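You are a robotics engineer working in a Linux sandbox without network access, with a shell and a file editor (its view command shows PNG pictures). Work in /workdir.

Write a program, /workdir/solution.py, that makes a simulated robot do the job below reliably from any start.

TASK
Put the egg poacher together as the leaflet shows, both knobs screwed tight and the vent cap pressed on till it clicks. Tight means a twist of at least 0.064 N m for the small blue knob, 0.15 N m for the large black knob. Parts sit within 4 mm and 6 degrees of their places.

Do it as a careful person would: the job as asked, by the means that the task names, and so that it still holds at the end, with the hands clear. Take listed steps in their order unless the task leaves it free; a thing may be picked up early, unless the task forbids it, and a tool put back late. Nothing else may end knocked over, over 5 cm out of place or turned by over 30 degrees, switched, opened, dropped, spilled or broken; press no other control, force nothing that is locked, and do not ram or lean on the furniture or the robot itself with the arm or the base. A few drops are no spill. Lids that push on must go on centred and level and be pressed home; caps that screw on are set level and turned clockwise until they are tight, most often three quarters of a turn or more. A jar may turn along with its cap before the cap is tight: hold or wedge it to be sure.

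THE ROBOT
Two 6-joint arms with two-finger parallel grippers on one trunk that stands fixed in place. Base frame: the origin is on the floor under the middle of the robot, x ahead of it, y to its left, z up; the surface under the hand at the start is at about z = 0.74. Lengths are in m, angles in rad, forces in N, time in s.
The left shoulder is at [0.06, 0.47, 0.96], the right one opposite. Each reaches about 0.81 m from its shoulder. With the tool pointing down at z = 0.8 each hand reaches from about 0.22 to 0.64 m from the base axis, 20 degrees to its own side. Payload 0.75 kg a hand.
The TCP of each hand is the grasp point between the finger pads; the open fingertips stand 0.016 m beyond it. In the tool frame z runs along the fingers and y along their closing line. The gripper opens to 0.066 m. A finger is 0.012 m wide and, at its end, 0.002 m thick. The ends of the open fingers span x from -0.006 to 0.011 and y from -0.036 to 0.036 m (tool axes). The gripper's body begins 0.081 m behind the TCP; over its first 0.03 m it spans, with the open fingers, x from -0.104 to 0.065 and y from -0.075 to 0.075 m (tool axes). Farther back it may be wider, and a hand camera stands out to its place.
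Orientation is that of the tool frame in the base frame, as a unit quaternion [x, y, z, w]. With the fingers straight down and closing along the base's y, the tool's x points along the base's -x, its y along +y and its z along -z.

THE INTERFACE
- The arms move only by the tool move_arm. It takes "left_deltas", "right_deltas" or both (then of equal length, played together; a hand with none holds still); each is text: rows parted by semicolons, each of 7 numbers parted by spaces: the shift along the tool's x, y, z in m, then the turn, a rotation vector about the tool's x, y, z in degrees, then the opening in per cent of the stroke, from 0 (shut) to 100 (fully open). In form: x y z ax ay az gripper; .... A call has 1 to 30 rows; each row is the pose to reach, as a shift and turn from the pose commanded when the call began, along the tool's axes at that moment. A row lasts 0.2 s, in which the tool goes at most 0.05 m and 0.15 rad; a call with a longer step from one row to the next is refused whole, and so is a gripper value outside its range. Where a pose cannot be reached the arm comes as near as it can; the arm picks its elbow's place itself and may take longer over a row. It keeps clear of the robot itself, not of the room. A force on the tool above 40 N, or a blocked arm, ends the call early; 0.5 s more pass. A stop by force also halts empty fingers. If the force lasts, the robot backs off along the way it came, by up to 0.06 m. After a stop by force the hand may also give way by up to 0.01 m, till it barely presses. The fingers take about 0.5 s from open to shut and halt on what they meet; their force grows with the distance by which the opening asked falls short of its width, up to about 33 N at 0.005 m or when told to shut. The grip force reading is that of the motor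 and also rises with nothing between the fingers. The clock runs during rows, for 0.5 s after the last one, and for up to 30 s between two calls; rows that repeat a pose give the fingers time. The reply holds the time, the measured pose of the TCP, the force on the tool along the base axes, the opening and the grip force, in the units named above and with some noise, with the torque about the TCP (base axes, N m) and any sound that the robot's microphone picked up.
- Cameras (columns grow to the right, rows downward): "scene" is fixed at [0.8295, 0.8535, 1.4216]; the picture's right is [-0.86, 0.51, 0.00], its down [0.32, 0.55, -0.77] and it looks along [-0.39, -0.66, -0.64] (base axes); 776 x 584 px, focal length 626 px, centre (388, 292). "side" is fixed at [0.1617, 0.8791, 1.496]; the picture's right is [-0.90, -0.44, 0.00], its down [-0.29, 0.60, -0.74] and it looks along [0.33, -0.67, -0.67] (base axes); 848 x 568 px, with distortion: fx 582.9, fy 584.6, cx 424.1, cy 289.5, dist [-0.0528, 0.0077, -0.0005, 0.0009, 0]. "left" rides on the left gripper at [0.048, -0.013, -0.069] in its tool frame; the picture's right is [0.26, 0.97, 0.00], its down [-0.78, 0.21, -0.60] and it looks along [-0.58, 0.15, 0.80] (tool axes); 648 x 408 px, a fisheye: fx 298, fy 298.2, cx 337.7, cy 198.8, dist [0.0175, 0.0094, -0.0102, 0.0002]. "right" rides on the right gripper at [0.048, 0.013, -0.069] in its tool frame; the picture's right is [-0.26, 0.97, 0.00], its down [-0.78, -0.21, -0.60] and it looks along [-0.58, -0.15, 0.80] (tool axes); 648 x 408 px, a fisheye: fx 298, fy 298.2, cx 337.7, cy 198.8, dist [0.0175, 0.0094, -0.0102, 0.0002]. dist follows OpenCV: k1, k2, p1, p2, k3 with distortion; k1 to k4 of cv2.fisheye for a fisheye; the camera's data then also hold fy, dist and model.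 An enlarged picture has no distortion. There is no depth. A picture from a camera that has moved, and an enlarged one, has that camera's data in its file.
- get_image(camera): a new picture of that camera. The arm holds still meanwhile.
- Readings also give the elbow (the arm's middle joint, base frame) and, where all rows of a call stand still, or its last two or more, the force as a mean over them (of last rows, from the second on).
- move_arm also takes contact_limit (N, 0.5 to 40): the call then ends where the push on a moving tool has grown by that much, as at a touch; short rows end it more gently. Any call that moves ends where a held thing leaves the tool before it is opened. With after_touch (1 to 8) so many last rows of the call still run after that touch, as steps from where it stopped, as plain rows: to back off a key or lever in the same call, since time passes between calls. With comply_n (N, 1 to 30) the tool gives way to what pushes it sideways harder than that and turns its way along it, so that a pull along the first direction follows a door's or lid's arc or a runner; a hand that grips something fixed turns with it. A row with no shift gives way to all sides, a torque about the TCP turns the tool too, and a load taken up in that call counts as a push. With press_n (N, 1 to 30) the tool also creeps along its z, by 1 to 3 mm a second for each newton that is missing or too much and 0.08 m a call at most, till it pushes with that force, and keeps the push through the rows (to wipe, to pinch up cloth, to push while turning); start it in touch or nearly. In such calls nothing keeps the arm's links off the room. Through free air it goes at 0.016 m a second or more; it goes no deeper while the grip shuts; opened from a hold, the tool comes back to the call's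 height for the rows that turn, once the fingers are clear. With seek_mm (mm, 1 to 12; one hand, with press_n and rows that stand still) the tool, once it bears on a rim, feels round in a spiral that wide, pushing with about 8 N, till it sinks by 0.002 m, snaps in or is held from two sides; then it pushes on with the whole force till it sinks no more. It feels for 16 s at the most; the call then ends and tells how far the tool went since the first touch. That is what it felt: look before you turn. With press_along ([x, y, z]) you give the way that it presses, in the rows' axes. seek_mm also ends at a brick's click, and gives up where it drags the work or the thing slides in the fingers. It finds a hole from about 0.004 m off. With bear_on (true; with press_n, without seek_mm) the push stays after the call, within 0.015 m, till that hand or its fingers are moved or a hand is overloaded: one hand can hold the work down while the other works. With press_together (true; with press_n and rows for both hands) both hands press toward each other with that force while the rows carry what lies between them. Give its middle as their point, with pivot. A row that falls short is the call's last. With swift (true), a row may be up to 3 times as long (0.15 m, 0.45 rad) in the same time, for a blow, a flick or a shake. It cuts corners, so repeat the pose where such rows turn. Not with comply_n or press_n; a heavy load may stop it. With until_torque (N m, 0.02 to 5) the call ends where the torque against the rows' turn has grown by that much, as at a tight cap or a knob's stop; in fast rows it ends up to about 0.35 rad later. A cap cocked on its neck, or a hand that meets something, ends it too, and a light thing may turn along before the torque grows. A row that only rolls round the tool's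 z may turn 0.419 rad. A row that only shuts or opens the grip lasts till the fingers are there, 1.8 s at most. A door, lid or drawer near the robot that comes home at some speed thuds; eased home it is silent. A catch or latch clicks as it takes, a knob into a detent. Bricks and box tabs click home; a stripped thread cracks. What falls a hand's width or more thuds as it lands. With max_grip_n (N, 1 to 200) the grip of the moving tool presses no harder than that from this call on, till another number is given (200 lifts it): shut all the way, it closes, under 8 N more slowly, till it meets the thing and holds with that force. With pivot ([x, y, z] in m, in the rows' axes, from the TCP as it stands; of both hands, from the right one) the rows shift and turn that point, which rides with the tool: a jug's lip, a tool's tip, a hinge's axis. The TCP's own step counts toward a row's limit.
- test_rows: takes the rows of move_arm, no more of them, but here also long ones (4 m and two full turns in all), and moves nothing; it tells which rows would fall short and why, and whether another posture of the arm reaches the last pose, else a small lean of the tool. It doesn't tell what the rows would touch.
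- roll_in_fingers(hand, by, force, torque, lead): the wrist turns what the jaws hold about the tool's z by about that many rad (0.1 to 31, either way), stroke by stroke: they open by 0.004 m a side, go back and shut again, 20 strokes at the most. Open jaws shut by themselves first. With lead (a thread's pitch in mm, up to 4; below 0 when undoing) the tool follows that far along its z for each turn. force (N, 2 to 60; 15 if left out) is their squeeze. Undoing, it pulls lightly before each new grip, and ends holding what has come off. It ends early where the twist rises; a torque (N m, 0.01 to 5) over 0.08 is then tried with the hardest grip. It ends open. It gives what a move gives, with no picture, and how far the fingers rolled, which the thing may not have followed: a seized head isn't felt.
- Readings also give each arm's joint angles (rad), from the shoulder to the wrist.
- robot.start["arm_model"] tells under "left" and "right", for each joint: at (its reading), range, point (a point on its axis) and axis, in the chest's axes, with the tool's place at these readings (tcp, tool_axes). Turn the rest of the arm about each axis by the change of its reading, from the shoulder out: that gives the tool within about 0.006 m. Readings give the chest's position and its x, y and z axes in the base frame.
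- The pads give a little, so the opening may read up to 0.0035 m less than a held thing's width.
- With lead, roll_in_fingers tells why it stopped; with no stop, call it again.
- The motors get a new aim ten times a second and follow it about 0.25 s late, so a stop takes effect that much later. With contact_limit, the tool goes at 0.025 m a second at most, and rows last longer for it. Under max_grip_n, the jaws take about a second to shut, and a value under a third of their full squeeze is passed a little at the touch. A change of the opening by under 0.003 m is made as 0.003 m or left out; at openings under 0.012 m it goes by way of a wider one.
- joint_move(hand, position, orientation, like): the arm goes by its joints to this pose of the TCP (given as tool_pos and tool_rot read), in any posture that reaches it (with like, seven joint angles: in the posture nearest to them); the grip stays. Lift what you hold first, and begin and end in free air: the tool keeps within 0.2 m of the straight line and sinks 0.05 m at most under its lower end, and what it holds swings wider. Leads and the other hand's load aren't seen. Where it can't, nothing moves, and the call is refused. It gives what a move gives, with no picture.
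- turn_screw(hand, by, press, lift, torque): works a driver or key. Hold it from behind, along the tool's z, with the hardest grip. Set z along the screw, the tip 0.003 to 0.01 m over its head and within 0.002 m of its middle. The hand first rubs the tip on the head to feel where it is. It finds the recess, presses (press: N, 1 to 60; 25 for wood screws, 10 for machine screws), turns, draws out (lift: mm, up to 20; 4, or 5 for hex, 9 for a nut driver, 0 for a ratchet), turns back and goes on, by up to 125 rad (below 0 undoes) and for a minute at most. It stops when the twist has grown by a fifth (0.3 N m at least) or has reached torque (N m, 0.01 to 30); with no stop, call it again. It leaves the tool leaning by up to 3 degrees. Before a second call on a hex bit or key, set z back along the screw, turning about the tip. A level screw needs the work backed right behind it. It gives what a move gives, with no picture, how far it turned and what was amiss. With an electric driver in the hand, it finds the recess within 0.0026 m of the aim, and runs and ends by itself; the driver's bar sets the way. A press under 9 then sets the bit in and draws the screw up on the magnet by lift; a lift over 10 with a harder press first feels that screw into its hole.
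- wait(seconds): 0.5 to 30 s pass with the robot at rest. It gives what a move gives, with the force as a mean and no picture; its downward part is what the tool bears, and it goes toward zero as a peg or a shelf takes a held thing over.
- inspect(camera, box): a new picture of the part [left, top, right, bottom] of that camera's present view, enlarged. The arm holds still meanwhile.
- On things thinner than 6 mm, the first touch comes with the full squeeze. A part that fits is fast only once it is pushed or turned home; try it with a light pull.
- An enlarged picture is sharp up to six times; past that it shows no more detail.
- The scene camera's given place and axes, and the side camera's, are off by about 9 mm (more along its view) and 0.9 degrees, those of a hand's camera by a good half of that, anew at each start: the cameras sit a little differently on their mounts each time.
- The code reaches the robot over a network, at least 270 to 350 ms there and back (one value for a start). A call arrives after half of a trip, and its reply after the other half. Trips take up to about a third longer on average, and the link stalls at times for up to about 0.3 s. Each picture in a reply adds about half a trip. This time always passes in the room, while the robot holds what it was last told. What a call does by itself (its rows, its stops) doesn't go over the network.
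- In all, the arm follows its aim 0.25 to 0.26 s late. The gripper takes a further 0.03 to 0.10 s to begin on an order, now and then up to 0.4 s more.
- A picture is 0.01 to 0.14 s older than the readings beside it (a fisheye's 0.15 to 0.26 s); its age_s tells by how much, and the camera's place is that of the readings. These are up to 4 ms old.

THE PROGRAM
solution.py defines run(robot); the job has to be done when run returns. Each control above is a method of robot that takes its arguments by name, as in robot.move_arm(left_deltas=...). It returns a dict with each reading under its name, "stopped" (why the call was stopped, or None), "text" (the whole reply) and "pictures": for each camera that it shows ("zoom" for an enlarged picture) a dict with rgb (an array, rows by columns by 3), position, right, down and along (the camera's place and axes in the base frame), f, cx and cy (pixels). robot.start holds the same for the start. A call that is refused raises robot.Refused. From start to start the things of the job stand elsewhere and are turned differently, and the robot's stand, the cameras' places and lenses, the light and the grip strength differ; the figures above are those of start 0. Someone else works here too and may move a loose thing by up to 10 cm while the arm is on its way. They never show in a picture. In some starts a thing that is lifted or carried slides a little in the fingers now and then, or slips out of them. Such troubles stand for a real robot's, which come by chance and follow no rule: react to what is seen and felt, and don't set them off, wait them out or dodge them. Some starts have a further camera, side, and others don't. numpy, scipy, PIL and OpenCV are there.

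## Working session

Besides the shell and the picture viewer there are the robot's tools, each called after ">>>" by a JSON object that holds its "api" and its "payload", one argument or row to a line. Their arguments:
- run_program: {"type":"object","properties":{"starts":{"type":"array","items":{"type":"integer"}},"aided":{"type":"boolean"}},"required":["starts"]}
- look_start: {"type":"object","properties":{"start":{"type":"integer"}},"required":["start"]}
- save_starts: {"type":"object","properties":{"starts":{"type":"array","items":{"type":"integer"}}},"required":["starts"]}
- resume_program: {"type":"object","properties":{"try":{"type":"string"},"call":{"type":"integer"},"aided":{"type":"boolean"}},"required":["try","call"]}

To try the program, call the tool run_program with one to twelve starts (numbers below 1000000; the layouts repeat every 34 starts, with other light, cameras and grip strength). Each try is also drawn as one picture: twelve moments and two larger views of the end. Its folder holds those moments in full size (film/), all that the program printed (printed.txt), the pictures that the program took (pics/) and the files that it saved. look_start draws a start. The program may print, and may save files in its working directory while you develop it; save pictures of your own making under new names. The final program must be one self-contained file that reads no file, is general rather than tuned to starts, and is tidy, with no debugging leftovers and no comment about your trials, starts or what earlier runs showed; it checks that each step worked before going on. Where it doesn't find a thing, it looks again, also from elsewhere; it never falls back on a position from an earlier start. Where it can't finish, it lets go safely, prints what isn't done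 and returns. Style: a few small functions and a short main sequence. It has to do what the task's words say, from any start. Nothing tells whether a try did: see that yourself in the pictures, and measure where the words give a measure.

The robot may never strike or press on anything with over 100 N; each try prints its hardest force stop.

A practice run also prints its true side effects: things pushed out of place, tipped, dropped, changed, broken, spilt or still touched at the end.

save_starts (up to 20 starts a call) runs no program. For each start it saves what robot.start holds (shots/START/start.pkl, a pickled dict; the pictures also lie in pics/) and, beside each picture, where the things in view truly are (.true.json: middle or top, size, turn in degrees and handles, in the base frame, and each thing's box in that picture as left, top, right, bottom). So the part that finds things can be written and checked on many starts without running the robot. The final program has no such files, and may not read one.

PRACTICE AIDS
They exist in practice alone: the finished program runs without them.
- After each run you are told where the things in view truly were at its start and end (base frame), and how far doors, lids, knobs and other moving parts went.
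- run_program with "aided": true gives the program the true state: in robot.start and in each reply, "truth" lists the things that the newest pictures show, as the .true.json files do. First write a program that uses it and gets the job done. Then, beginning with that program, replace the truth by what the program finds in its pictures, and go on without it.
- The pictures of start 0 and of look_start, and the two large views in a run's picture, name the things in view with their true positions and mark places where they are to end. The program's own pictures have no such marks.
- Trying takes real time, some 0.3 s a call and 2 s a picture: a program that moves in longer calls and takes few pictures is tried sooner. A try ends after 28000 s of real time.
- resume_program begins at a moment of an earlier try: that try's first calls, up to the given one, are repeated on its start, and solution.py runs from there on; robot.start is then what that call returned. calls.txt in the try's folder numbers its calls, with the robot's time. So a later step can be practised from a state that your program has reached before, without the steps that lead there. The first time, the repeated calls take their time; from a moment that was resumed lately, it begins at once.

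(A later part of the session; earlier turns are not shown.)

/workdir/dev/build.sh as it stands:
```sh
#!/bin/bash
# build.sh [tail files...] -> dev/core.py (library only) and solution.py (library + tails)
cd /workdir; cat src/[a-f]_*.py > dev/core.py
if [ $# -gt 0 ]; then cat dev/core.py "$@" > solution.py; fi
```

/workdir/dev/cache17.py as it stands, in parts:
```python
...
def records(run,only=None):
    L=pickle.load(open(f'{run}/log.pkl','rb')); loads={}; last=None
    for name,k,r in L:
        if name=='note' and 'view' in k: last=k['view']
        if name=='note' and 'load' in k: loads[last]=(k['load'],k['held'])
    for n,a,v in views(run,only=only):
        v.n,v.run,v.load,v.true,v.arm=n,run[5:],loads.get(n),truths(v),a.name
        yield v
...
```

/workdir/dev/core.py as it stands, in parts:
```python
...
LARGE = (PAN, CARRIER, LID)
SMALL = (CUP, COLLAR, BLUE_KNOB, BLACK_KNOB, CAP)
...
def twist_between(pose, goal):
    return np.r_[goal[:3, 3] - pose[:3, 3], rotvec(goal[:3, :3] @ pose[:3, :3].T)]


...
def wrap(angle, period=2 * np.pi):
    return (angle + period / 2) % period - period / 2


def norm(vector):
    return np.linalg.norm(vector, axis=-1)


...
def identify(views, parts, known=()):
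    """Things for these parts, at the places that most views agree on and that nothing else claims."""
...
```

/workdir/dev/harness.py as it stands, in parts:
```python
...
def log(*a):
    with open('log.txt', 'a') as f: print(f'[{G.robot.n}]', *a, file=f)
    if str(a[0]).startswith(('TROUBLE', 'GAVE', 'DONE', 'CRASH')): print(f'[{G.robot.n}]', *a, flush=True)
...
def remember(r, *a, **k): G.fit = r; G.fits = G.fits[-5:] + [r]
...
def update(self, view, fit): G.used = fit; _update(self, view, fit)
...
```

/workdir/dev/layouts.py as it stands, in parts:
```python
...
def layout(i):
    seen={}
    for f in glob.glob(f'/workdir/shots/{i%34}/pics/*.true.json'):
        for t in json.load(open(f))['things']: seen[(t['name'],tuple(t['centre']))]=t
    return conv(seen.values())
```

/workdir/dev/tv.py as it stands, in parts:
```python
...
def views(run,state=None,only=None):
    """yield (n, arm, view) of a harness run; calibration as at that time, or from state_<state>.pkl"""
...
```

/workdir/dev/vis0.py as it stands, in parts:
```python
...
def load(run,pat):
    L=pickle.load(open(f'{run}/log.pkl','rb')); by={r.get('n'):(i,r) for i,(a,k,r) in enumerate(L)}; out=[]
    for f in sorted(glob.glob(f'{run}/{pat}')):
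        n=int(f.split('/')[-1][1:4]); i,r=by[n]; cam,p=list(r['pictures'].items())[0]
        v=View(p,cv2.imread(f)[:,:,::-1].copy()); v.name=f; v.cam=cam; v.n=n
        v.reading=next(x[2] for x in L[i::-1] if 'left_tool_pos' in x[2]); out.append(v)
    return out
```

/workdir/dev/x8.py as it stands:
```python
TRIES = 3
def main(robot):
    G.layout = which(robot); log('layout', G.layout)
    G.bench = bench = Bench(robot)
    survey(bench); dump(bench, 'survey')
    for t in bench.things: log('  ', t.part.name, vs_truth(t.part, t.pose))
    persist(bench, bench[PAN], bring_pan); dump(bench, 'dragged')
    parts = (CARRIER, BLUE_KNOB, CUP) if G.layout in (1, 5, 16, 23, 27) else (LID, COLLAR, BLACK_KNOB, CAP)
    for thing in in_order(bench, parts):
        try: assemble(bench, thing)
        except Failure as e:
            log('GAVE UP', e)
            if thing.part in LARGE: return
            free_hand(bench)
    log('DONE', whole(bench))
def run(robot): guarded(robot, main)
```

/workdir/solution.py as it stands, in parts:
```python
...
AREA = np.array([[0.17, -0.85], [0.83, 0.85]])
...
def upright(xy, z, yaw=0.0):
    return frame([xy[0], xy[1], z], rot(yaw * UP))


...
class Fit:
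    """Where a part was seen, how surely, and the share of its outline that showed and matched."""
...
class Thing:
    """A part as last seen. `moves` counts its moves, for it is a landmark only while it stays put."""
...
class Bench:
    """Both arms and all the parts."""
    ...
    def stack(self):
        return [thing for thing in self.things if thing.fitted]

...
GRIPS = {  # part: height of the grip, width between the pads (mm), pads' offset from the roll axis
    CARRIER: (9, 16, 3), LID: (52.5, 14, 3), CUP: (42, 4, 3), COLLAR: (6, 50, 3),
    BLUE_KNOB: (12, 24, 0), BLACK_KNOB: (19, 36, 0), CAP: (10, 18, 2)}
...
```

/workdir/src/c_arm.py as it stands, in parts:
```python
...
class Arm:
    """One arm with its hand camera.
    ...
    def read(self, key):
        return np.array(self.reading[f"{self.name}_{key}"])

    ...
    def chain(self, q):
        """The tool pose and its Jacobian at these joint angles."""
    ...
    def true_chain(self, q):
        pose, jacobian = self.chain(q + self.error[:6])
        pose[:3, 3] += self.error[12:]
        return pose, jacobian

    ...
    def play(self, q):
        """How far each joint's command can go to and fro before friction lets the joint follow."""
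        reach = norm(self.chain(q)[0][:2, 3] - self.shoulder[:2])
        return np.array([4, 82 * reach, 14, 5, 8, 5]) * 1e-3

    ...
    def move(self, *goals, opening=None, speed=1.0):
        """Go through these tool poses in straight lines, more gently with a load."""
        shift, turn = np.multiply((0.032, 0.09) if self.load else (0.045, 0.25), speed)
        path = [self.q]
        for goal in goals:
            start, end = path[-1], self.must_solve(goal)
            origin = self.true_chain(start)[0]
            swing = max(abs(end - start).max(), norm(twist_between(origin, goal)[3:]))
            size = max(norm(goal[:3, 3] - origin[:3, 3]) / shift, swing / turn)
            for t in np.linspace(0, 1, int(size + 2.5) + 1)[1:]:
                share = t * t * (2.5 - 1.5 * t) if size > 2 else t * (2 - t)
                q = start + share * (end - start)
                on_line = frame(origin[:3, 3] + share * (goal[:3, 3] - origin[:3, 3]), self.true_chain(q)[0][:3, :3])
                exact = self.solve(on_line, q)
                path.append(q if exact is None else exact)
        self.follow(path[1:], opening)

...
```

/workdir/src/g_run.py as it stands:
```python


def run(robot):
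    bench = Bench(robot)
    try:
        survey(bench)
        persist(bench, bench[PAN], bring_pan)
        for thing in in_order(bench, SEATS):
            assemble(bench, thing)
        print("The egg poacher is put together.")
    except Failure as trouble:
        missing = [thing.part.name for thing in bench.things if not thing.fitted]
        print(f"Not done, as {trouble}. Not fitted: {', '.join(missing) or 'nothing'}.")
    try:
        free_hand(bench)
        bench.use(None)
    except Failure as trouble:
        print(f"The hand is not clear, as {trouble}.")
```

```bash
cd /workdir; python3 - <<'EOF'
p='src/c_arm.py'; s=open(p).read()
s=s.replace('''            origin = self.true_chain(start)[0]
            swing = max(abs(end - start).max(), norm(twist_between(origin, goal)[3:]))
''','''            origin, jacobian = self.true_chain(start)
            swing = max(abs(end - start).max(), norm(jacobian[3:] @ (end - start)))
''')
open(p,'w').write(s)
EOF
bash dev/build.sh dev/harness.py dev/x8.py; export OMP_NUM_THREADS=1; python3 dev/mock.py 1 6 11 | cut -c1-200
cat > /tmp/sv.py <<'EOF'
import sys; sys.path.insert(0,'/workdir/dev')
from cache17 import *
for run in sys.argv[1:]:
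    V=[v for v in records(run,only=range(0,30))]
    parts=[part for part in LARGE + SMALL for _ in range(part.count)]
    s=int(run.split('start')[-1]); S=pickle.load(open(f'{run}/state_survey.pkl','rb'))
    V=[v for n,a,v in views(run,state='survey',only=range(0,30))]
    T=identify(V,parts); tr=layout(s); o=[]
    for t in T:
        n,c,y=min((x for x in tr if x[0]==KEY[t.part]),key=lambda x:norm(x[1]-t.xy))
        o.append('%s %.0f%s'%(n,1000*norm(c-t.xy),'/%.0f(%.2f)'%(np.degrees(wrap(t.yaw-y,t.part.period)),t.votes.max()) if t.part.period else ''))
    print(s,len(T),' '.join(sorted(o)),flush=True)
EOF
(python3 /tmp/sv.py runs/017_start{0,1,10} &  python3 /tmp/sv.py runs/017_start{23,27,32}; wait)
```

```text
1 l:blue(0)4cm | >l:cup(8/1) l:rim(12)13cm | 824s 90 looks cpu 8 clear 32 collar vs vent cap
6 l:blue(0)20cm | >l:cup(8/5) | 800s 85 looks cpu 8 clear 46 blue knob vs carrier
11 | >l:cup(20/11) >l:cup(28/11) | 782s 80 looks cpu 7 clear 15 carrier vs cup
0 11 black 3 blue 5 cap 3 carrier 5/-0(3.51) collar 3 cup 5/-1(0.39) cup 5/0(0.64) cup 6/-0(0.53) cup 6/2(0.76) lid 4/-0(1.96) pan 6/-2(1.28)
23 11 black 3 blue 4 cap 3 carrier 3/1(2.51) collar 3 cup 3/1(1.28) cup 5/0(1.28) cup 6/-2(0.55) cup 6/1(1.01) lid 3/-0(1.13) pan 3/-2(0.62)
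1 11 black 4 blue 4 cap 10 carrier 4/-0(3.97) collar 5 cup 3/-0(0.69) cup 3/0(0.87) cup 3/0(1.46) cup 4/-0(1.62) lid 5/0(1.30) pan 5/-2(0.81)
27 11 black 5 blue 4 cap 5 carrier 6/0(1.75) collar 4 cup 4/-0(0.82) cup 6/-0(2.33) cup 6/-1(0.57) cup 7/1(1.00) lid 5/1(1.83) pan 5/-1(0.71)
10 11 black 5 blue 4 cap 7 carrier 4/-0(3.63) collar 7 cup 3/-0(0.54) cup 3/-0(1.50) cup 3/0(1.78) cup 4/0(1.42) lid 5/1(0.86) pan 4/0(0.33)
32 11 black 3 blue 6 cap 3 carrier 5/-0(4.11) collar 3 cup 5/0(0.63) cup 5/1(0.30) cup 7/-0(0.43) cup 7/-1(0.62) lid 4/-0(0.88) pan 6/-1(1.04)
```

>>> {"api": "run_program", "payload": {
  "starts": [0,1,2,5,10,13,16,21,23,27,30,32],
  "aided": true
}}

```text
start 0: the program ran to its end; ended at 20 s after 14 calls; force stops 0; side effects: none; picture: runs/018_start0/film.png
truly, at the start (base frame, m): poacher pan middle [0.562, -0.054, 0.771], turned -44.0 degrees; cup carrier middle [0.522, 0.284, 0.751], turned -72.0 degrees; yellow poaching cup middle [0.301, 0.448, 0.764], turned -86.0 degrees; yellow poaching cup middle [0.438, 0.561, 0.764], turned -35.0 degrees; yellow poaching cup middle [0.598, 0.499, 0.764], turned 111.0 degrees; yellow poaching cup middle [0.662, 0.208, 0.764], turned 161.0 degrees; glass poacher lid middle [0.524, -0.227, 0.771], turned -130.0 degrees; black heat collar middle [0.298, -0.385, 0.744], turned -69.0 degrees; small blue knob middle [0.301, 0.312, 0.75], turned -117.0 degrees; large black knob middle [0.569, -0.46, 0.754], turned -161.0 degrees; red vent cap middle [0.736, -0.286, 0.748], turned 10.0 degrees
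truly, at the end (base frame, m): poacher pan middle [0.562, -0.054, 0.771], turned -44.0 degrees; cup carrier middle [0.522, 0.284, 0.751], turned -72.0 degrees; yellow poaching cup middle [0.301, 0.448, 0.764], turned -86.0 degrees; yellow poaching cup middle [0.438, 0.561, 0.764], turned -35.0 degrees; yellow poaching cup middle [0.598, 0.499, 0.764], turned 111.0 degrees; yellow poaching cup middle [0.662, 0.208, 0.764], turned 161.0 degrees; glass poacher lid middle [0.524, -0.227, 0.771], turned -130.0 degrees; black heat collar middle [0.298, -0.385, 0.744], turned -69.0 degrees; small blue knob middle [0.301, 0.312, 0.75], turned -117.0 degrees; large black knob middle [0.569, -0.46, 0.754], turned -161.0 degrees; red vent cap middle [0.736, -0.286, 0.748], turned 10.0 degrees
Traceback (most recent call last):
  File "solution.py", line 1577, in guarded
    try: main(robot)
         ~~~~^^^^^^^
  File "solution.py", line 1689, in main
    survey(bench); dump(bench, 'survey')
    ~~~~~~^^^^^^^
  File "solution.py", line 897, in survey
    calibrate_on(arm, views[arm])
    ~~~~~~~~~~~~^^^^^^^^^^^^^^^^^
  File "solution.py", line 856, in calibrate_on
    arm.calibrate()
    ~~~~~~~~~~~~~^^
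  File "solution.py", line 722, in calibrate
    full = np.c_[jacobian, -np.kron(np.equal(marks, mark), np.eye(5, 2))]
           ~~~~~^^^^^^^^^^^^^^^^^^^^^^^^^^^^^^^^^^^^^^^^^^^^^^^^^^^^^^^^^
ValueError: all the input array dimensions except for the concatenation axis must match exactly, but along dimension 0, the array at index 0 has size 5 and the array at index 1 has size 10

start 1: the program ran to its end; ended at 20 s after 14 calls; force stops 0; side effects: none; picture: runs/018_start1/film.png
truly, at the start (base frame, m): poacher pan middle [0.563, 0.017, 0.771], turned -29.0 degrees; cup carrier middle [0.515, 0.325, 0.751], turned -70.0 degrees; yellow poaching cup middle [0.342, 0.52, 0.764], turned 135.0 degrees; yellow poaching cup middle [0.477, 0.523, 0.764], turned -89.0 degrees; yellow poaching cup middle [0.711, 0.501, 0.764], turned 69.0 degrees; yellow poaching cup middle [0.667, 0.248, 0.764], turned 171.0 degrees; glass poacher lid middle [0.528, -0.149, 0.771], turned -116.0 degrees; black heat collar middle [0.644, -0.373, 0.744], turned 91.0 degrees; small blue knob middle [0.265, 0.126, 0.75], turned 83.0 degrees; large black knob middle [0.423, -0.411, 0.754], turned 35.0 degrees; red vent cap middle [0.581, -0.392, 0.748], turned -122.0 degrees
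truly, at the end (base frame, m): poacher pan middle [0.563, 0.017, 0.771], turned -29.0 degrees; cup carrier middle [0.515, 0.325, 0.751], turned -70.0 degrees; yellow poaching cup middle [0.342, 0.52, 0.764], turned 135.0 degrees; yellow poaching cup middle [0.477, 0.523, 0.764], turned -89.0 degrees; yellow poaching cup middle [0.711, 0.501, 0.764], turned 69.0 degrees; yellow poaching cup middle [0.667, 0.248, 0.764], turned 171.0 degrees; glass poacher lid middle [0.528, -0.149, 0.771], turned -116.0 degrees; black heat collar middle [0.644, -0.373, 0.744], turned 91.0 degrees; small blue knob middle [0.265, 0.126, 0.75], turned 83.0 degrees; large black knob middle [0.423, -0.411, 0.754], turned 35.0 degrees; red vent cap middle [0.581, -0.392, 0.748], turned -122.0 degrees; egg poacher leaflet middle [0.822, 0.22, 0.873], turned -90.0 degrees
Traceback (most recent call last):
  File "solution.py", line 1577, in guarded
    try: main(robot)
         ~~~~^^^^^^^
  File "solution.py", line 1689, in main
    survey(bench); dump(bench, 'survey')
    ~~~~~~^^^^^^^
  File "solution.py", line 897, in survey
    calibrate_on(arm, views[arm])
    ~~~~~~~~~~~~^^^^^^^^^^^^^^^^^
  File "solution.py", line 856, in calibrate_on
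    arm.calibrate()
    ~~~~~~~~~~~~~^^
  File "solution.py", line 722, in calibrate
    full = np.c_[jacobian, -np.kron(np.equal(marks, mark), np.eye(5, 2))]
           ~~~~~^^^^^^^^^^^^^^^^^^^^^^^^^^^^^^^^^^^^^^^^^^^^^^^^^^^^^^^^^
ValueError: all the input array dimensions except for the concatenation axis must match exactly, but along dimension 0, the array at index 0 has size 5 and the array at index 1 has size 10

start 2: the program ran to its end; ended at 20 s after 14 calls; force stops 0; side effects: none; picture: runs/018_start2/film.png
truly, at the start (base frame, m): poacher pan middle [0.628, -0.109, 0.771], turned -34.0 degrees; cup carrier middle [0.512, 0.183, 0.751], turned -83.0 degrees; yellow poaching cup middle [0.299, 0.255, 0.764], turned 87.0 degrees; yellow poaching cup middle [0.432, 0.349, 0.764], turned -102.0 degrees; yellow poaching cup middle [0.582, 0.429, 0.764], turned 87.0 degrees; yellow poaching cup middle [0.677, 0.111, 0.764], turned 175.0 degrees; glass poacher lid middle [0.503, -0.272, 0.771], turned -134.0 degrees; black heat collar middle [0.425, -0.58, 0.744], turned 102.0 degrees; small blue knob middle [0.345, 0.024, 0.75], turned -86.0 degrees; large black knob middle [0.544, -0.49, 0.754], turned 110.0 degrees; red vent cap middle [0.755, -0.508, 0.748], turned 153.0 degrees
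truly, at the end (base frame, m): poacher pan middle [0.628, -0.109, 0.771], turned -34.0 degrees; cup carrier middle [0.512, 0.183, 0.751], turned -83.0 degrees; yellow poaching cup middle [0.299, 0.255, 0.764], turned 87.0 degrees; yellow poaching cup middle [0.432, 0.349, 0.764], turned -102.0 degrees; yellow poaching cup middle [0.582, 0.429, 0.764], turned 87.0 degrees; yellow poaching cup middle [0.677, 0.111, 0.764], turned 175.0 degrees; glass poacher lid middle [0.503, -0.272, 0.771], turned -134.0 degrees; black heat collar middle [0.425, -0.58, 0.744], turned 102.0 degrees; small blue knob middle [0.345, 0.024, 0.75], turned -86.0 degrees; large black knob middle [0.544, -0.49, 0.754], turned 110.0 degrees; red vent cap middle [0.755, -0.508, 0.748], turned 153.0 degrees
Traceback (most recent call last):
  File "solution.py", line 1577, in guarded
    try: main(robot)
         ~~~~^^^^^^^
  File "solution.py", line 1689, in main
    survey(bench); dump(bench, 'survey')
    ~~~~~~^^^^^^^
  File "solution.py", line 897, in survey
    calibrate_on(arm, views[arm])
    ~~~~~~~~~~~~^^^^^^^^^^^^^^^^^
  File "solution.py", line 856, in calibrate_on
    arm.calibrate()
    ~~~~~~~~~~~~~^^
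  File "solution.py", line 722, in calibrate
    full = np.c_[jacobian, -np.kron(np.equal(marks, mark), np.eye(5, 2))]
           ~~~~~^^^^^^^^^^^^^^^^^^^^^^^^^^^^^^^^^^^^^^^^^^^^^^^^^^^^^^^^^
ValueError: all the input array dimensions except for the concatenation axis must match exactly, but along dimension 0, the array at index 0 has size 5 and the array at index 1 has size 15

start 5: the program ran to its end; ended at 21 s after 14 calls; force stops 0; side effects: none; picture: runs/018_start5/film.png
truly, at the start (base frame, m): poacher pan middle [0.578, -0.16, 0.771], turned -34.0 degrees; cup carrier middle [0.484, 0.108, 0.751], turned -89.0 degrees; yellow poaching cup middle [0.402, 0.352, 0.764], turned 149.0 degrees; yellow poaching cup middle [0.522, 0.325, 0.764], turned -120.0 degrees; yellow poaching cup middle [0.696, 0.339, 0.764], turned -68.0 degrees; yellow poaching cup middle [0.641, 0.065, 0.764], turned -172.0 degrees; glass poacher lid middle [0.517, -0.405, 0.771], turned -140.0 degrees; black heat collar middle [0.303, -0.25, 0.744], turned 174.0 degrees; small blue knob middle [0.266, 0.169, 0.75], turned 92.0 degrees; large black knob middle [0.507, -0.598, 0.754], turned 91.0 degrees; red vent cap middle [0.711, -0.41, 0.748], turned -82.0 degrees
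truly, at the end (base frame, m): poacher pan middle [0.578, -0.16, 0.771], turned -34.0 degrees; cup carrier middle [0.484, 0.108, 0.751], turned -89.0 degrees; yellow poaching cup middle [0.402, 0.352, 0.764], turned 149.0 degrees; yellow poaching cup middle [0.522, 0.325, 0.764], turned -120.0 degrees; yellow poaching cup middle [0.696, 0.339, 0.764], turned -68.0 degrees; yellow poaching cup middle [0.641, 0.065, 0.764], turned -172.0 degrees; glass poacher lid middle [0.517, -0.405, 0.771], turned -140.0 degrees; black heat collar middle [0.303, -0.25, 0.744], turned 174.0 degrees; small blue knob middle [0.266, 0.169, 0.75], turned 92.0 degrees; large black knob middle [0.507, -0.598, 0.754], turned 91.0 degrees; red vent cap middle [0.711, -0.41, 0.748], turned -82.0 degrees
Traceback (most recent call last):
  File "solution.py", line 1577, in guarded
    try: main(robot)
         ~~~~^^^^^^^
  File "solution.py", line 1689, in main
    survey(bench); dump(bench, 'survey')
    ~~~~~~^^^^^^^
  File "solution.py", line 897, in survey
    calibrate_on(arm, views[arm])
    ~~~~~~~~~~~~^^^^^^^^^^^^^^^^^
  File "solution.py", line 856, in calibrate_on
    arm.calibrate()
    ~~~~~~~~~~~~~^^
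  File "solution.py", line 722, in calibrate
    full = np.c_[jacobian, -np.kron(np.equal(marks, mark), np.eye(5, 2))]
           ~~~~~^^^^^^^^^^^^^^^^^^^^^^^^^^^^^^^^^^^^^^^^^^^^^^^^^^^^^^^^^
ValueError: all the input array dimensions except for the concatenation axis must match exactly, but along dimension 0, the array at index 0 has size 5 and the array at index 1 has size 10

start 10: the program ran to its end; ended at 20 s after 14 calls; force stops 0; side effects: none; picture: runs/018_start10/film.png
truly, at the start (base frame, m): poacher pan middle [0.369, -0.007, 0.771], turned -99.0 degrees; cup carrier middle [0.515, 0.325, 0.751], turned -70.0 degrees; yellow poaching cup middle [0.322, 0.437, 0.764], turned 179.0 degrees; yellow poaching cup middle [0.31, 0.268, 0.764], turned -140.0 degrees; yellow poaching cup middle [0.514, 0.555, 0.764], turned 24.0 degrees; yellow poaching cup middle [0.563, -0.005, 0.764], turned -22.0 degrees; glass poacher lid middle [0.658, -0.251, 0.771], turned -23.0 degrees; black heat collar middle [0.365, -0.398, 0.744], turned 130.0 degrees; small blue knob middle [0.587, 0.115, 0.75], turned -36.0 degrees; large black knob middle [0.31, -0.248, 0.754], turned 67.0 degrees; red vent cap middle [0.493, -0.356, 0.748], turned -161.0 degrees; egg poacher leaflet middle [0.791, 0.289, 0.873], turned -86.0 degrees
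truly, at the end (base frame, m): poacher pan middle [0.369, -0.007, 0.771], turned -99.0 degrees; cup carrier middle [0.515, 0.325, 0.751], turned -70.0 degrees; yellow poaching cup middle [0.322, 0.437, 0.764], turned 179.0 degrees; yellow poaching cup middle [0.31, 0.268, 0.764], turned -140.0 degrees; yellow poaching cup middle [0.514, 0.555, 0.764], turned 24.0 degrees; yellow poaching cup middle [0.563, -0.005, 0.764], turned -22.0 degrees; glass poacher lid middle [0.658, -0.251, 0.771], turned -23.0 degrees; black heat collar middle [0.365, -0.398, 0.744], turned 130.0 degrees; small blue knob middle [0.587, 0.115, 0.75], turned -36.0 degrees; large black knob middle [0.31, -0.248, 0.754], turned 67.0 degrees; red vent cap middle [0.493, -0.356, 0.748], turned -161.0 degrees; egg poacher leaflet middle [0.791, 0.289, 0.873], turned -86.0 degrees
Traceback (most recent call last):
  File "solution.py", line 1577, in guarded
    try: main(robot)
         ~~~~^^^^^^^
  File "solution.py", line 1689, in main
    survey(bench); dump(bench, 'survey')
    ~~~~~~^^^^^^^
  File "solution.py", line 897, in survey
    calibrate_on(arm, views[arm])
    ~~~~~~~~~~~~^^^^^^^^^^^^^^^^^
  File "solution.py", line 856, in calibrate_on
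    arm.calibrate()
    ~~~~~~~~~~~~~^^
  File "solution.py", line 722, in calibrate
    full = np.c_[jacobian, -np.kron(np.equal(marks, mark), np.eye(5, 2))]
           ~~~~~^^^^^^^^^^^^^^^^^^^^^^^^^^^^^^^^^^^^^^^^^^^^^^^^^^^^^^^^^
ValueError: all the input array dimensions except for the concatenation axis must match exactly, but along dimension 0, the array at index 0 has size 5 and the array at index 1 has size 10

start 13: the program ran to its end; ended at 21 s after 14 calls; force stops 0; side effects: none; picture: runs/018_start13/film.png
truly, at the start (base frame, m): poacher pan middle [0.578, -0.059, 0.771], turned -34.0 degrees; cup carrier middle [0.5, 0.219, 0.751], turned -67.0 degrees; yellow poaching cup middle [0.435, 0.38, 0.764], turned 180.0 degrees; yellow poaching cup middle [0.363, 0.479, 0.764], turned 128.0 degrees; yellow poaching cup middle [0.468, 0.47, 0.764], turned 177.0 degrees; yellow poaching cup middle [0.668, 0.126, 0.764], turned -178.0 degrees; glass poacher lid middle [0.542, -0.268, 0.771], turned -139.0 degrees; black heat collar middle [0.751, -0.387, 0.744], turned 12.0 degrees; small blue knob middle [0.335, -0.199, 0.75], turned -79.0 degrees; large black knob middle [0.434, -0.48, 0.754], turned 0.0 degrees; red vent cap middle [0.694, -0.449, 0.748], turned -12.0 degrees
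truly, at the end (base frame, m): poacher pan middle [0.578, -0.059, 0.771], turned -34.0 degrees; cup carrier middle [0.5, 0.219, 0.751], turned -67.0 degrees; yellow poaching cup middle [0.435, 0.38, 0.764], turned 180.0 degrees; yellow poaching cup middle [0.363, 0.479, 0.764], turned 128.0 degrees; yellow poaching cup middle [0.468, 0.47, 0.764], turned 177.0 degrees; yellow poaching cup middle [0.668, 0.126, 0.764], turned -178.0 degrees; glass poacher lid middle [0.542, -0.268, 0.771], turned -139.0 degrees; black heat collar middle [0.751, -0.387, 0.744], turned 12.0 degrees; small blue knob middle [0.335, -0.199, 0.75], turned -79.0 degrees; large black knob middle [0.434, -0.48, 0.754], turned 0.0 degrees; red vent cap middle [0.694, -0.449, 0.748], turned -12.0 degrees
Traceback (most recent call last):
  File "solution.py", line 1577, in guarded
    try: main(robot)
         ~~~~^^^^^^^
  File "solution.py", line 1689, in main
    survey(bench); dump(bench, 'survey')
    ~~~~~~^^^^^^^
  File "solution.py", line 897, in survey
    calibrate_on(arm, views[arm])
    ~~~~~~~~~~~~^^^^^^^^^^^^^^^^^
  File "solution.py", line 856, in calibrate_on
    arm.calibrate()
    ~~~~~~~~~~~~~^^
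  File "solution.py", line 722, in calibrate
    full = np.c_[jacobian, -np.kron(np.equal(marks, mark), np.eye(5, 2))]
           ~~~~~^^^^^^^^^^^^^^^^^^^^^^^^^^^^^^^^^^^^^^^^^^^^^^^^^^^^^^^^^
ValueError: all the input array dimensions except for the concatenation axis must match exactly, but along dimension 0, the array at index 0 has size 5 and the array at index 1 has size 10

start 16: the program ran to its end; ended at 21 s after 14 calls; force stops 0; side effects: none; picture: runs/018_start16/film.png
truly, at the start (base frame, m): poacher pan middle [0.486, -0.173, 0.771], turned -35.0 degrees; cup carrier middle [0.536, 0.127, 0.751], turned -71.0 degrees; yellow poaching cup middle [0.34, 0.343, 0.764], turned 108.0 degrees; yellow poaching cup middle [0.291, 0.207, 0.764], turned 65.0 degrees; yellow poaching cup middle [0.627, 0.431, 0.764], turned 71.0 degrees; yellow poaching cup middle [0.645, 0.015, 0.764], turned 180.0 degrees; glass poacher lid middle [0.501, -0.326, 0.771], turned -116.0 degrees; black heat collar middle [0.588, -0.519, 0.744], turned -128.0 degrees; small blue knob middle [0.318, 0.125, 0.75], turned -70.0 degrees; large black knob middle [0.475, -0.519, 0.754], turned 132.0 degrees; red vent cap middle [0.747, -0.485, 0.748], turned 72.0 degrees
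truly, at the end (base frame, m): poacher pan middle [0.486, -0.173, 0.771], turned -35.0 degrees; cup carrier middle [0.536, 0.127, 0.751], turned -71.0 degrees; yellow poaching cup middle [0.34, 0.343, 0.764], turned 108.0 degrees; yellow poaching cup middle [0.291, 0.207, 0.764], turned 65.0 degrees; yellow poaching cup middle [0.627, 0.431, 0.764], turned 71.0 degrees; yellow poaching cup middle [0.645, 0.015, 0.764], turned 180.0 degrees; glass poacher lid middle [0.501, -0.326, 0.771], turned -116.0 degrees; black heat collar middle [0.588, -0.519, 0.744], turned -128.0 degrees; small blue knob middle [0.318, 0.125, 0.75], turned -70.0 degrees; large black knob middle [0.475, -0.519, 0.754], turned 132.0 degrees; red vent cap middle [0.747, -0.485, 0.748], turned 72.0 degrees
Traceback (most recent call last):
  File "solution.py", line 1577, in guarded
    try: main(robot)
         ~~~~^^^^^^^
  File "solution.py", line 1689, in main
    survey(bench); dump(bench, 'survey')
    ~~~~~~^^^^^^^
  File "solution.py", line 897, in survey
    calibrate_on(arm, views[arm])
    ~~~~~~~~~~~~^^^^^^^^^^^^^^^^^
  File "solution.py", line 856, in calibrate_on
    arm.calibrate()
    ~~~~~~~~~~~~~^^
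  File "solution.py", line 722, in calibrate
    full = np.c_[jacobian, -np.kron(np.equal(marks, mark), np.eye(5, 2))]
           ~~~~~^^^^^^^^^^^^^^^^^^^^^^^^^^^^^^^^^^^^^^^^^^^^^^^^^^^^^^^^^
ValueError: all the input array dimensions except for the concatenation axis must match exactly, but along dimension 0, the array at index 0 has size 5 and the array at index 1 has size 10

start 21: the program ran to its end; ended at 20 s after 14 calls; force stops 0; side effects: none; picture: runs/018_start21/film.png
truly, at the start (base frame, m): poacher pan middle [0.56, -0.276, 0.771], turned -32.0 degrees; cup carrier middle [0.515, 0.025, 0.751], turned -70.0 degrees; yellow poaching cup middle [0.323, 0.124, 0.764], turned -179.0 degrees; yellow poaching cup middle [0.459, 0.294, 0.764], turned -124.0 degrees; yellow poaching cup middle [0.728, 0.255, 0.764], turned -90.0 degrees; yellow poaching cup middle [0.665, -0.068, 0.764], turned -176.0 degrees; glass poacher lid middle [0.522, -0.445, 0.771], turned -150.0 degrees; black heat collar middle [0.387, -0.654, 0.744], turned -82.0 degrees; small blue knob middle [0.394, 0.182, 0.75], turned 86.0 degrees; large black knob middle [0.704, -0.697, 0.754], turned -36.0 degrees; red vent cap middle [0.257, -0.423, 0.748], turned -136.0 degrees
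truly, at the end (base frame, m): poacher pan middle [0.56, -0.276, 0.771], turned -32.0 degrees; cup carrier middle [0.515, 0.025, 0.751], turned -70.0 degrees; yellow poaching cup middle [0.323, 0.124, 0.764], turned -179.0 degrees; yellow poaching cup middle [0.459, 0.294, 0.764], turned -124.0 degrees; yellow poaching cup middle [0.728, 0.255, 0.764], turned -90.0 degrees; yellow poaching cup middle [0.665, -0.068, 0.764], turned -176.0 degrees; glass poacher lid middle [0.522, -0.445, 0.771], turned -150.0 degrees; black heat collar middle [0.387, -0.654, 0.744], turned -82.0 degrees; small blue knob middle [0.394, 0.182, 0.75], turned 86.0 degrees; large black knob middle [0.704, -0.697, 0.754], turned -36.0 degrees; red vent cap middle [0.257, -0.423, 0.748], turned -136.0 degrees
Traceback (most recent call last):
  File "solution.py", line 1577, in guarded
    try: main(robot)
         ~~~~^^^^^^^
  File "solution.py", line 1689, in main
    survey(bench); dump(bench, 'survey')
    ~~~~~~^^^^^^^
  File "solution.py", line 897, in survey
    calibrate_on(arm, views[arm])
    ~~~~~~~~~~~~^^^^^^^^^^^^^^^^^
  File "solution.py", line 856, in calibrate_on
    arm.calibrate()
    ~~~~~~~~~~~~~^^
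  File "solution.py", line 724, in calibrate
    normal += full.T @ weight @ full
ValueError: operands could not be broadcast together with shapes (17,17) (19,19) (17,17)

start 23: the program ran to its end; ended at 21 s after 14 calls; force stops 0; side effects: none; picture: runs/018_start23/film.png
truly, at the start (base frame, m): poacher pan middle [0.628, -0.227, 0.771], turned -40.0 degrees; cup carrier middle [0.574, 0.076, 0.751], turned -73.0 degrees; yellow poaching cup middle [0.45, 0.303, 0.764], turned -77.0 degrees; yellow poaching cup middle [0.291, -0.028, 0.764], turned 4.0 degrees; yellow poaching cup middle [0.33, 0.134, 0.764], turned -42.0 degrees; yellow poaching cup middle [0.675, 0.28, 0.764], turned -100.0 degrees; glass poacher lid middle [0.657, -0.425, 0.771], turned -141.0 degrees; black heat collar middle [0.557, -0.661, 0.744], turned 124.0 degrees; small blue knob middle [0.33, -0.163, 0.75], turned 152.0 degrees; large black knob middle [0.702, -0.615, 0.754], turned 31.0 degrees; red vent cap middle [0.38, -0.505, 0.748], turned -9.0 degrees
truly, at the end (base frame, m): poacher pan middle [0.628, -0.227, 0.771], turned -40.0 degrees; cup carrier middle [0.574, 0.076, 0.751], turned -73.0 degrees; yellow poaching cup middle [0.45, 0.303, 0.764], turned -77.0 degrees; yellow poaching cup middle [0.291, -0.028, 0.764], turned 4.0 degrees; yellow poaching cup middle [0.33, 0.134, 0.764], turned -42.0 degrees; yellow poaching cup middle [0.675, 0.28, 0.764], turned -100.0 degrees; glass poacher lid middle [0.657, -0.425, 0.771], turned -141.0 degrees; black heat collar middle [0.557, -0.661, 0.744], turned 124.0 degrees; small blue knob middle [0.33, -0.163, 0.75], turned 152.0 degrees; large black knob middle [0.702, -0.615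, 0.754], turned 31.0 degrees; red vent cap middle [0.38, -0.505, 0.748], turned -9.0 degrees
Traceback (most recent call last):
  File "solution.py", line 1577, in guarded
    try: main(robot)
         ~~~~^^^^^^^
  File "solution.py", line 1689, in main
    survey(bench); dump(bench, 'survey')
    ~~~~~~^^^^^^^
  File "solution.py", line 897, in survey
    calibrate_on(arm, views[arm])
    ~~~~~~~~~~~~^^^^^^^^^^^^^^^^^
  File "solution.py", line 856, in calibrate_on
    arm.calibrate()
    ~~~~~~~~~~~~~^^
  File "solution.py", line 724, in calibrate
    normal += full.T @ weight @ full
ValueError: operands could not be broadcast together with shapes (17,17) (19,19) (17,17)

start 27: the program ran to its end; ended at 20 s after 14 calls; force stops 0; side effects: none; picture: runs/018_start27/film.png
truly, at the start (base frame, m): poacher pan middle [0.578, -0.19, 0.771], turned -27.0 degrees; cup carrier middle [0.509, 0.127, 0.751], turned -70.0 degrees; yellow poaching cup middle [0.303, 0.022, 0.764], turned -76.0 degrees; yellow poaching cup middle [0.441, 0.37, 0.764], turned -40.0 degrees; yellow poaching cup middle [0.619, 0.358, 0.764], turned 45.0 degrees; yellow poaching cup middle [0.652, 0.037, 0.764], turned 176.0 degrees; glass poacher lid middle [0.483, -0.364, 0.771], turned -122.0 degrees; black heat collar middle [0.426, -0.562, 0.744], turned 139.0 degrees; small blue knob middle [0.307, -0.164, 0.75], turned -26.0 degrees; large black knob middle [0.762, -0.51, 0.754], turned -164.0 degrees; red vent cap middle [0.684, -0.405, 0.748], turned -75.0 degrees
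truly, at the end (base frame, m): poacher pan middle [0.578, -0.19, 0.771], turned -27.0 degrees; cup carrier middle [0.509, 0.127, 0.751], turned -70.0 degrees; yellow poaching cup middle [0.303, 0.022, 0.764], turned -76.0 degrees; yellow poaching cup middle [0.441, 0.37, 0.764], turned -40.0 degrees; yellow poaching cup middle [0.619, 0.358, 0.764], turned 45.0 degrees; yellow poaching cup middle [0.652, 0.037, 0.764], turned 176.0 degrees; glass poacher lid middle [0.483, -0.364, 0.771], turned -122.0 degrees; black heat collar middle [0.426, -0.562, 0.744], turned 139.0 degrees; small blue knob middle [0.307, -0.164, 0.75], turned -26.0 degrees; large black knob middle [0.762, -0.51, 0.754], turned -164.0 degrees; red vent cap middle [0.684, -0.405, 0.748], turned -75.0 degrees
Traceback (most recent call last):
  File "solution.py", line 1577, in guarded
    try: main(robot)
         ~~~~^^^^^^^
  File "solution.py", line 1689, in main
    survey(bench); dump(bench, 'survey')
    ~~~~~~^^^^^^^
  File "solution.py", line 897, in survey
    calibrate_on(arm, views[arm])
    ~~~~~~~~~~~~^^^^^^^^^^^^^^^^^
  File "solution.py", line 856, in calibrate_on
    arm.calibrate()
    ~~~~~~~~~~~~~^^
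  File "solution.py", line 724, in calibrate
    normal += full.T @ weight @ full
ValueError: operands could not be broadcast together with shapes (17,17) (19,19) (17,17)

start 30: the program ran to its end; ended at 21 s after 14 calls; force stops 0; side effects: none; picture: runs/018_start30/film.png
truly, at the start (base frame, m): poacher pan middle [0.578, -0.16, 0.771], turned -34.0 degrees; cup carrier middle [0.444, 0.15, 0.751], turned -60.0 degrees; yellow poaching cup middle [0.417, 0.424, 0.764], turned -120.0 degrees; yellow poaching cup middle [0.592, 0.393, 0.764], turned 94.0 degrees; yellow poaching cup middle [0.694, 0.337, 0.764], turned -176.0 degrees; yellow poaching cup middle [0.652, 0.032, 0.764], turned 174.0 degrees; glass poacher lid middle [0.543, -0.382, 0.771], turned -120.0 degrees; black heat collar middle [0.32, -0.196, 0.744], turned 57.0 degrees; small blue knob middle [0.315, -0.075, 0.75], turned -172.0 degrees; large black knob middle [0.65, -0.6, 0.754], turned 128.0 degrees; red vent cap middle [0.721, -0.419, 0.748], turned 45.0 degrees
truly, at the end (base frame, m): poacher pan middle [0.578, -0.16, 0.771], turned -34.0 degrees; cup carrier middle [0.444, 0.15, 0.751], turned -60.0 degrees; yellow poaching cup middle [0.417, 0.424, 0.764], turned -120.0 degrees; yellow poaching cup middle [0.592, 0.393, 0.764], turned 94.0 degrees; yellow poaching cup middle [0.694, 0.337, 0.764], turned -176.0 degrees; yellow poaching cup middle [0.652, 0.032, 0.764], turned 174.0 degrees; glass poacher lid middle [0.543, -0.382, 0.771], turned -120.0 degrees; black heat collar middle [0.32, -0.196, 0.744], turned 57.0 degrees; small blue knob middle [0.315, -0.075, 0.75], turned -172.0 degrees; large black knob middle [0.65, -0.6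, 0.754], turned 128.0 degrees; red vent cap middle [0.721, -0.419, 0.748], turned 45.0 degrees
Traceback (most recent call last):
  File "solution.py", line 1577, in guarded
    try: main(robot)
         ~~~~^^^^^^^
  File "solution.py", line 1689, in main
    survey(bench); dump(bench, 'survey')
    ~~~~~~^^^^^^^
  File "solution.py", line 897, in survey
    calibrate_on(arm, views[arm])
    ~~~~~~~~~~~~^^^^^^^^^^^^^^^^^
  File "solution.py", line 856, in calibrate_on
    arm.calibrate()
    ~~~~~~~~~~~~~^^
  File "solution.py", line 724, in calibrate
    normal += full.T @ weight @ full
ValueError: operands could not be broadcast together with shapes (17,17) (19,19) (17,17)

start 32: the program ran to its end; ended at 20 s after 14 calls; force stops 0; side effects: none; picture: runs/018_start32/film.png
truly, at the start (base frame, m): poacher pan middle [0.578, 0.04, 0.771], turned -34.0 degrees; cup carrier middle [0.515, 0.325, 0.751], turned -70.0 degrees; yellow poaching cup middle [0.497, 0.558, 0.764], turned -8.0 degrees; yellow poaching cup middle [0.685, 0.592, 0.764], turned -132.0 degrees; yellow poaching cup middle [0.638, 0.45, 0.764], turned 158.0 degrees; yellow poaching cup middle [0.656, 0.225, 0.764], turned 174.0 degrees; glass poacher lid middle [0.47, -0.159, 0.771], turned -131.0 degrees; black heat collar middle [0.663, -0.397, 0.744], turned -82.0 degrees; small blue knob middle [0.313, 0.173, 0.75], turned -36.0 degrees; large black knob middle [0.399, -0.36, 0.754], turned 153.0 degrees; red vent cap middle [0.492, -0.436, 0.748], turned 141.0 degrees
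truly, at the end (base frame, m): poacher pan middle [0.578, 0.04, 0.771], turned -34.0 degrees; cup carrier middle [0.515, 0.325, 0.751], turned -70.0 degrees; yellow poaching cup middle [0.497, 0.558, 0.764], turned -8.0 degrees; yellow poaching cup middle [0.685, 0.592, 0.764], turned -132.0 degrees; yellow poaching cup middle [0.638, 0.45, 0.764], turned 158.0 degrees; yellow poaching cup middle [0.656, 0.225, 0.764], turned 174.0 degrees; glass poacher lid middle [0.47, -0.159, 0.771], turned -131.0 degrees; black heat collar middle [0.663, -0.397, 0.744], turned -82.0 degrees; small blue knob middle [0.313, 0.173, 0.75], turned -36.0 degrees; large black knob middle [0.399, -0.36, 0.754], turned 153.0 degrees; red vent cap middle [0.492, -0.436, 0.748], turned 141.0 degrees; egg poacher leaflet middle [0.822, 0.22, 0.873], turned -90.0 degrees
Traceback (most recent call last):
  File "solution.py", line 1577, in guarded
    try: main(robot)
         ~~~~^^^^^^^
  File "solution.py", line 1689, in main
    survey(bench); dump(bench, 'survey')
    ~~~~~~^^^^^^^
  File "solution.py", line 897, in survey
    calibrate_on(arm, views[arm])
    ~~~~~~~~~~~~^^^^^^^^^^^^^^^^^
  File "solution.py", line 856, in calibrate_on
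    arm.calibrate()
    ~~~~~~~~~~~~~^^
  File "solution.py", line 722, in calibrate
    full = np.c_[jacobian, -np.kron(np.equal(marks, mark), np.eye(5, 2))]
           ~~~~~^^^^^^^^^^^^^^^^^^^^^^^^^^^^^^^^^^^^^^^^^^^^^^^^^^^^^^^^^
ValueError: all the input array dimensions except for the concatenation axis must match exactly, but along dimension 0, the array at index 0 has size 5 and the array at index 1 has size 15
```

```bash
cd /workdir; sed -i 's/-np.kron(np.equal(marks, mark), np.eye(5, 2))/-np.kron([other == mark for other in marks], np.eye(5, 2))/' src/c_arm.py
cat > dev/smoke.py <<'EOF'
"""Run solution.py on a kinematic fake robot with the vision run for real a few times but its results faked."""
import sys,os,pickle,collections,time; sys.path.insert(0,'/workdir/dev')
import numpy as np, types
from layouts import layout
S=types.ModuleType('S'); sys.modules['S']=S; exec(compile(open('/workdir/solution.py').read(),'solution.py','exec'),S.__dict__)
os.makedirs('/tmp/smoke',exist_ok=True); os.chdir('/tmp/smoke'); open('log.txt','w').close()
i=int(sys.argv[1]); start=pickle.load(open(f'/workdir/shots/{i}/start.pkl','rb'))
import glob; L=pickle.load(open(sorted(glob.glob(f'/workdir/runs/018_start{i}/log.pkl'))[0],'rb')); start['truth']=L[0][2]['truth']
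P=dict(pan=S.PAN,carrier=S.CARRIER,lid=S.LID,cup=S.CUP,collar=S.COLLAR,blue=S.BLUE_KNOB,black=S.BLACK_KNOB,cap=S.CAP)
B=[]; _init=S.Bench.__init__
def init(s,r): _init(s,r); B.append(s)
S.Bench.__init__=init
class Robot:
    class Refused(Exception): pass
    def __init__(s): s.start=start; s.now={k:v for k,v in start.items() if k!='pictures'}; s.turns=0; s.bears=0; s.t=0
    def move_arm(s,**k):
        h='left' if 'left_deltas' in k else 'right'; a=getattr(B[0],h); rows=np.array([r.split() for r in k[h+'_deltas'].split(';')],float); assert len(rows)<=30 and (rows[:,6]>=0).all() and (rows[:,6]<=100.001).all()
        d=np.diff(np.vstack([np.zeros(7),rows]),axis=0); m=3 if k.get('swift') else 1; assert S.norm(d[:,:3]).max()<.05*m
        q=a.wanted-np.clip(a.wanted-a.q,-a.play(a.q)/2,a.play(a.q)/2)
        if getattr(a,'stiff',0): q=np.r_[a.q[:5],q[5]]
        J=np.zeros(7); J[S.JOINTS]=q; w=rows[-1,6]/100*S.STROKE
        if w==0: w=S.GRIPS[a.load.part][1]*1e-3 if a.load else .036
        s.t+=.2*len(rows)+.85; stop=None
        if 'until_torque' in k: s.turns+=1; stop='torque' if s.turns%10 in(9,0) else None
        s.now.update({h+'_joint angles':J,h+'_tool_pos':a.chain(q)[0][:3,3],h+'_opening':w,'stopped':stop,'text':'a click' if a.load and a.load.part is S.CAP and a.stiff>22 else '','time_s':s.t}); return dict(s.now)
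    def get_image(s,camera):
        a=getattr(B[0],camera); c=a.chain(a.q)[0]@a.stated_mount; p=dict(start['pictures'][camera]); p.update(position=c[:3,3],right=c[:3,0],down=c[:3,1],along=c[:3,2])
        return {'pictures':{camera:p},'truth':start['truth']}
    def wait(s,seconds): return dict(s.now)
_send=S.Arm.send
def send(a,commands,*x,**k): a.wanted=np.array(commands[-1]); return _send(a,commands,*x,**k)
S.Arm.send=send; _bear=S.Arm.bear
def bear(a,n): a.stiff=n; return _bear(a,n)
S.Arm.bear=bear; S.Arm.stiff=0; _fo=S.Arm.follow
def follow(a,*x,**k): a.stiff=0; return _fo(a,*x,**k)
S.Arm.follow=follow
count=collections.Counter()
def fake(name,result,key=lambda *a,**k:0,times=1):
    real=getattr(S,name)
    def f(*a,**k):
        tag=(name,sys._getframe(1).f_code.co_name,key(*a,**k)); count[tag]+=1
        if count[tag]<=times: real(*a,**k)
        r=result(*a,**k)
        if name=='fit_edges' and hasattr(S,'remember'): S.remember(r)
        return r
    setattr(S,name,f)
true=lambda:[S.Thing(P[n],S.upright(c,S.TABLE,y)) for n,c,y in layout(i) if n in P]
mk=lambda pose:S.Fit(pose.copy(),np.eye(6)*1e-6,1,.8,.2)
fake('fit_edges',lambda v,m,g,*a,**k:mk(g),times=4)
fake('find',lambda v,part,box=S.AREA,height=S.TABLE,*a,**k:[mk(t.pose) for t in (B[0].things or true()) if t.part is part and (t.xy>box[0]).all() and (t.xy<box[1]).all()],lambda v,part,*a,**k:part.name)
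fake('yaw_votes',lambda *a:np.zeros(len(S.YAWS)),lambda v,part,o:part.name)
fake('identify',lambda *a:true())
g=np.stack(np.meshgrid(*(np.arange(*s,.01) for s in S.AREA.T),indexing='ij'),-1).reshape(-1,2)
fake('map_table',lambda *a:(g,np.minimum(g[:,0]-.195,.72-g[:,0])))
S.cv2=types.SimpleNamespace(**{**{k:getattr(S.cv2,k) for k in dir(S.cv2)},'imwrite':lambda *a:0})
t=time.time(); r=Robot(); S.run(r); print('smoke ended, robot time %.0f, cpu %.0f'%(r.t,time.time()-t))
EOF
bash dev/build.sh dev/harness.py dev/x8.py; export OMP_NUM_THREADS=1; (timeout 500 python3 dev/smoke.py 1 2>&1 | tail -12 | cut -c1-250; timeout 500 python3 dev/smoke.py 0 2>&1 | tail -12 | cut -c1-250)
```

```text
Trying again, as the cup doesn't go in.
[238] TROUBLE at 
Trying again, as the cup doesn't go in.
[287] TROUBLE at 
Trying again, as the cup doesn't go in.
[336] GAVE UP the cup could not be handled
[336] TROUBLE at main>assemble>persist
[424] DONE carrier [ 13.7 273.8 -46.2] tilt 0 yaw -41 ; cup [101.2 -53.3  23.2] tilt 0 yaw -164 ; cup [101.2 -53.3  23.2] tilt 0 yaw -164 ; cup [101.2 -53.3  23.2] tilt 0 yaw -164 ; blue [-250.  -199.   -14.8] tilt 0 ; pan [501.3  51.2]
smoke ended, robot time 758, cpu 10
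[259] DONE lid [  12.7 -222.   -56. ] tilt 0 yaw -86 ; collar [-226. -158.  -46.] tilt 0 ; black [  45.  -233.   -54.5] tilt 0 ; cap [248.  -16.1 -49. ] tilt 0 ; pan [511.3  -5. ]
smoke ended, robot time 462, cpu 10
```

```bash
cd /workdir; export OMP_NUM_THREADS=1; timeout 500 python3 dev/smoke.py 1 >/dev/null 2>&1; grep -n -A14 "OFFERED cup" /tmp/smoke/log.txt | tail -16 | cut -c1-120
```

```text
218-[379]  sight l cup slack 5 True m 0.80 s 1.00 err [0.  0.  0.5] yaw 0 votes 0.00
219-[381]  sight l cup slack 2 True m 0.80 s 1.00 err [0.  0.  0.5] yaw 0 votes 0.00
220-[386]  load l cup open 4.0 m 0.80/0.80/0.80 s 1.00 change [-0.  0.  0. -0. -0. -0.] err [-1.4  0.2 18.7] yaw -0
221-[386] PICKED left cup lean 12
222-[388]  load l cup open 4.0 m 0.80/0.80/0.80 s 1.00 change [ 0.  0.  0. -0.  0.  0.] err [ 93.6 -72.9   2. ] yaw 153
--
238:[413] OFFERED cup believed [-0.   0.  28.9] TRUE off seat [101.2 -53.3  23.2] tilt 0 yaw -164
239-[419]   descended bel [ 0.  -0.  -1.1] TRUE off seat [101.2 -53.3  23.2] tilt 0 yaw -164 F [-0.  0. -1.] op 4.0
240-[420]   bear 0 bel [ 0.  -0.  -1.1] TRUE off seat [101.2 -53.3  23.2] tilt 0 yaw -164 F [-0.  0. -1.] op 4.0
241-[421]   released bel [ 0.  -0.  -1.1] TRUE off seat [101.2 -53.3  23.2] tilt 0 yaw -164 F [-0.  0. -1.] op 15.0
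242-[424]  sight l cup slack 3 True m 0.80 s 1.00 err [-329.6 -271.4   23. ] yaw 117 votes 0.02
243-[424]  sight l pan slack 3 True m 0.80 s 1.00 err [-181.2  -21.3    0. ] yaw 0 votes 0.02
244-[424]  sight l carrier slack 2 True m 0.80 s 1.00 err [-194.9 -295.1   46.2] yaw 43 votes 0.02
245-[424] INSTALLED cup TRUE off seat [101.2 -53.3  23.2] tilt 0 yaw -164 t 758
246-[424] checkpoint cup6
247-[424] DONE carrier [ 13.7 273.8 -46.2] tilt 0 yaw -41 ; cup [101.2 -53.3  23.2] tilt 0 yaw -164 ; cup [101.2 -53.3  
```

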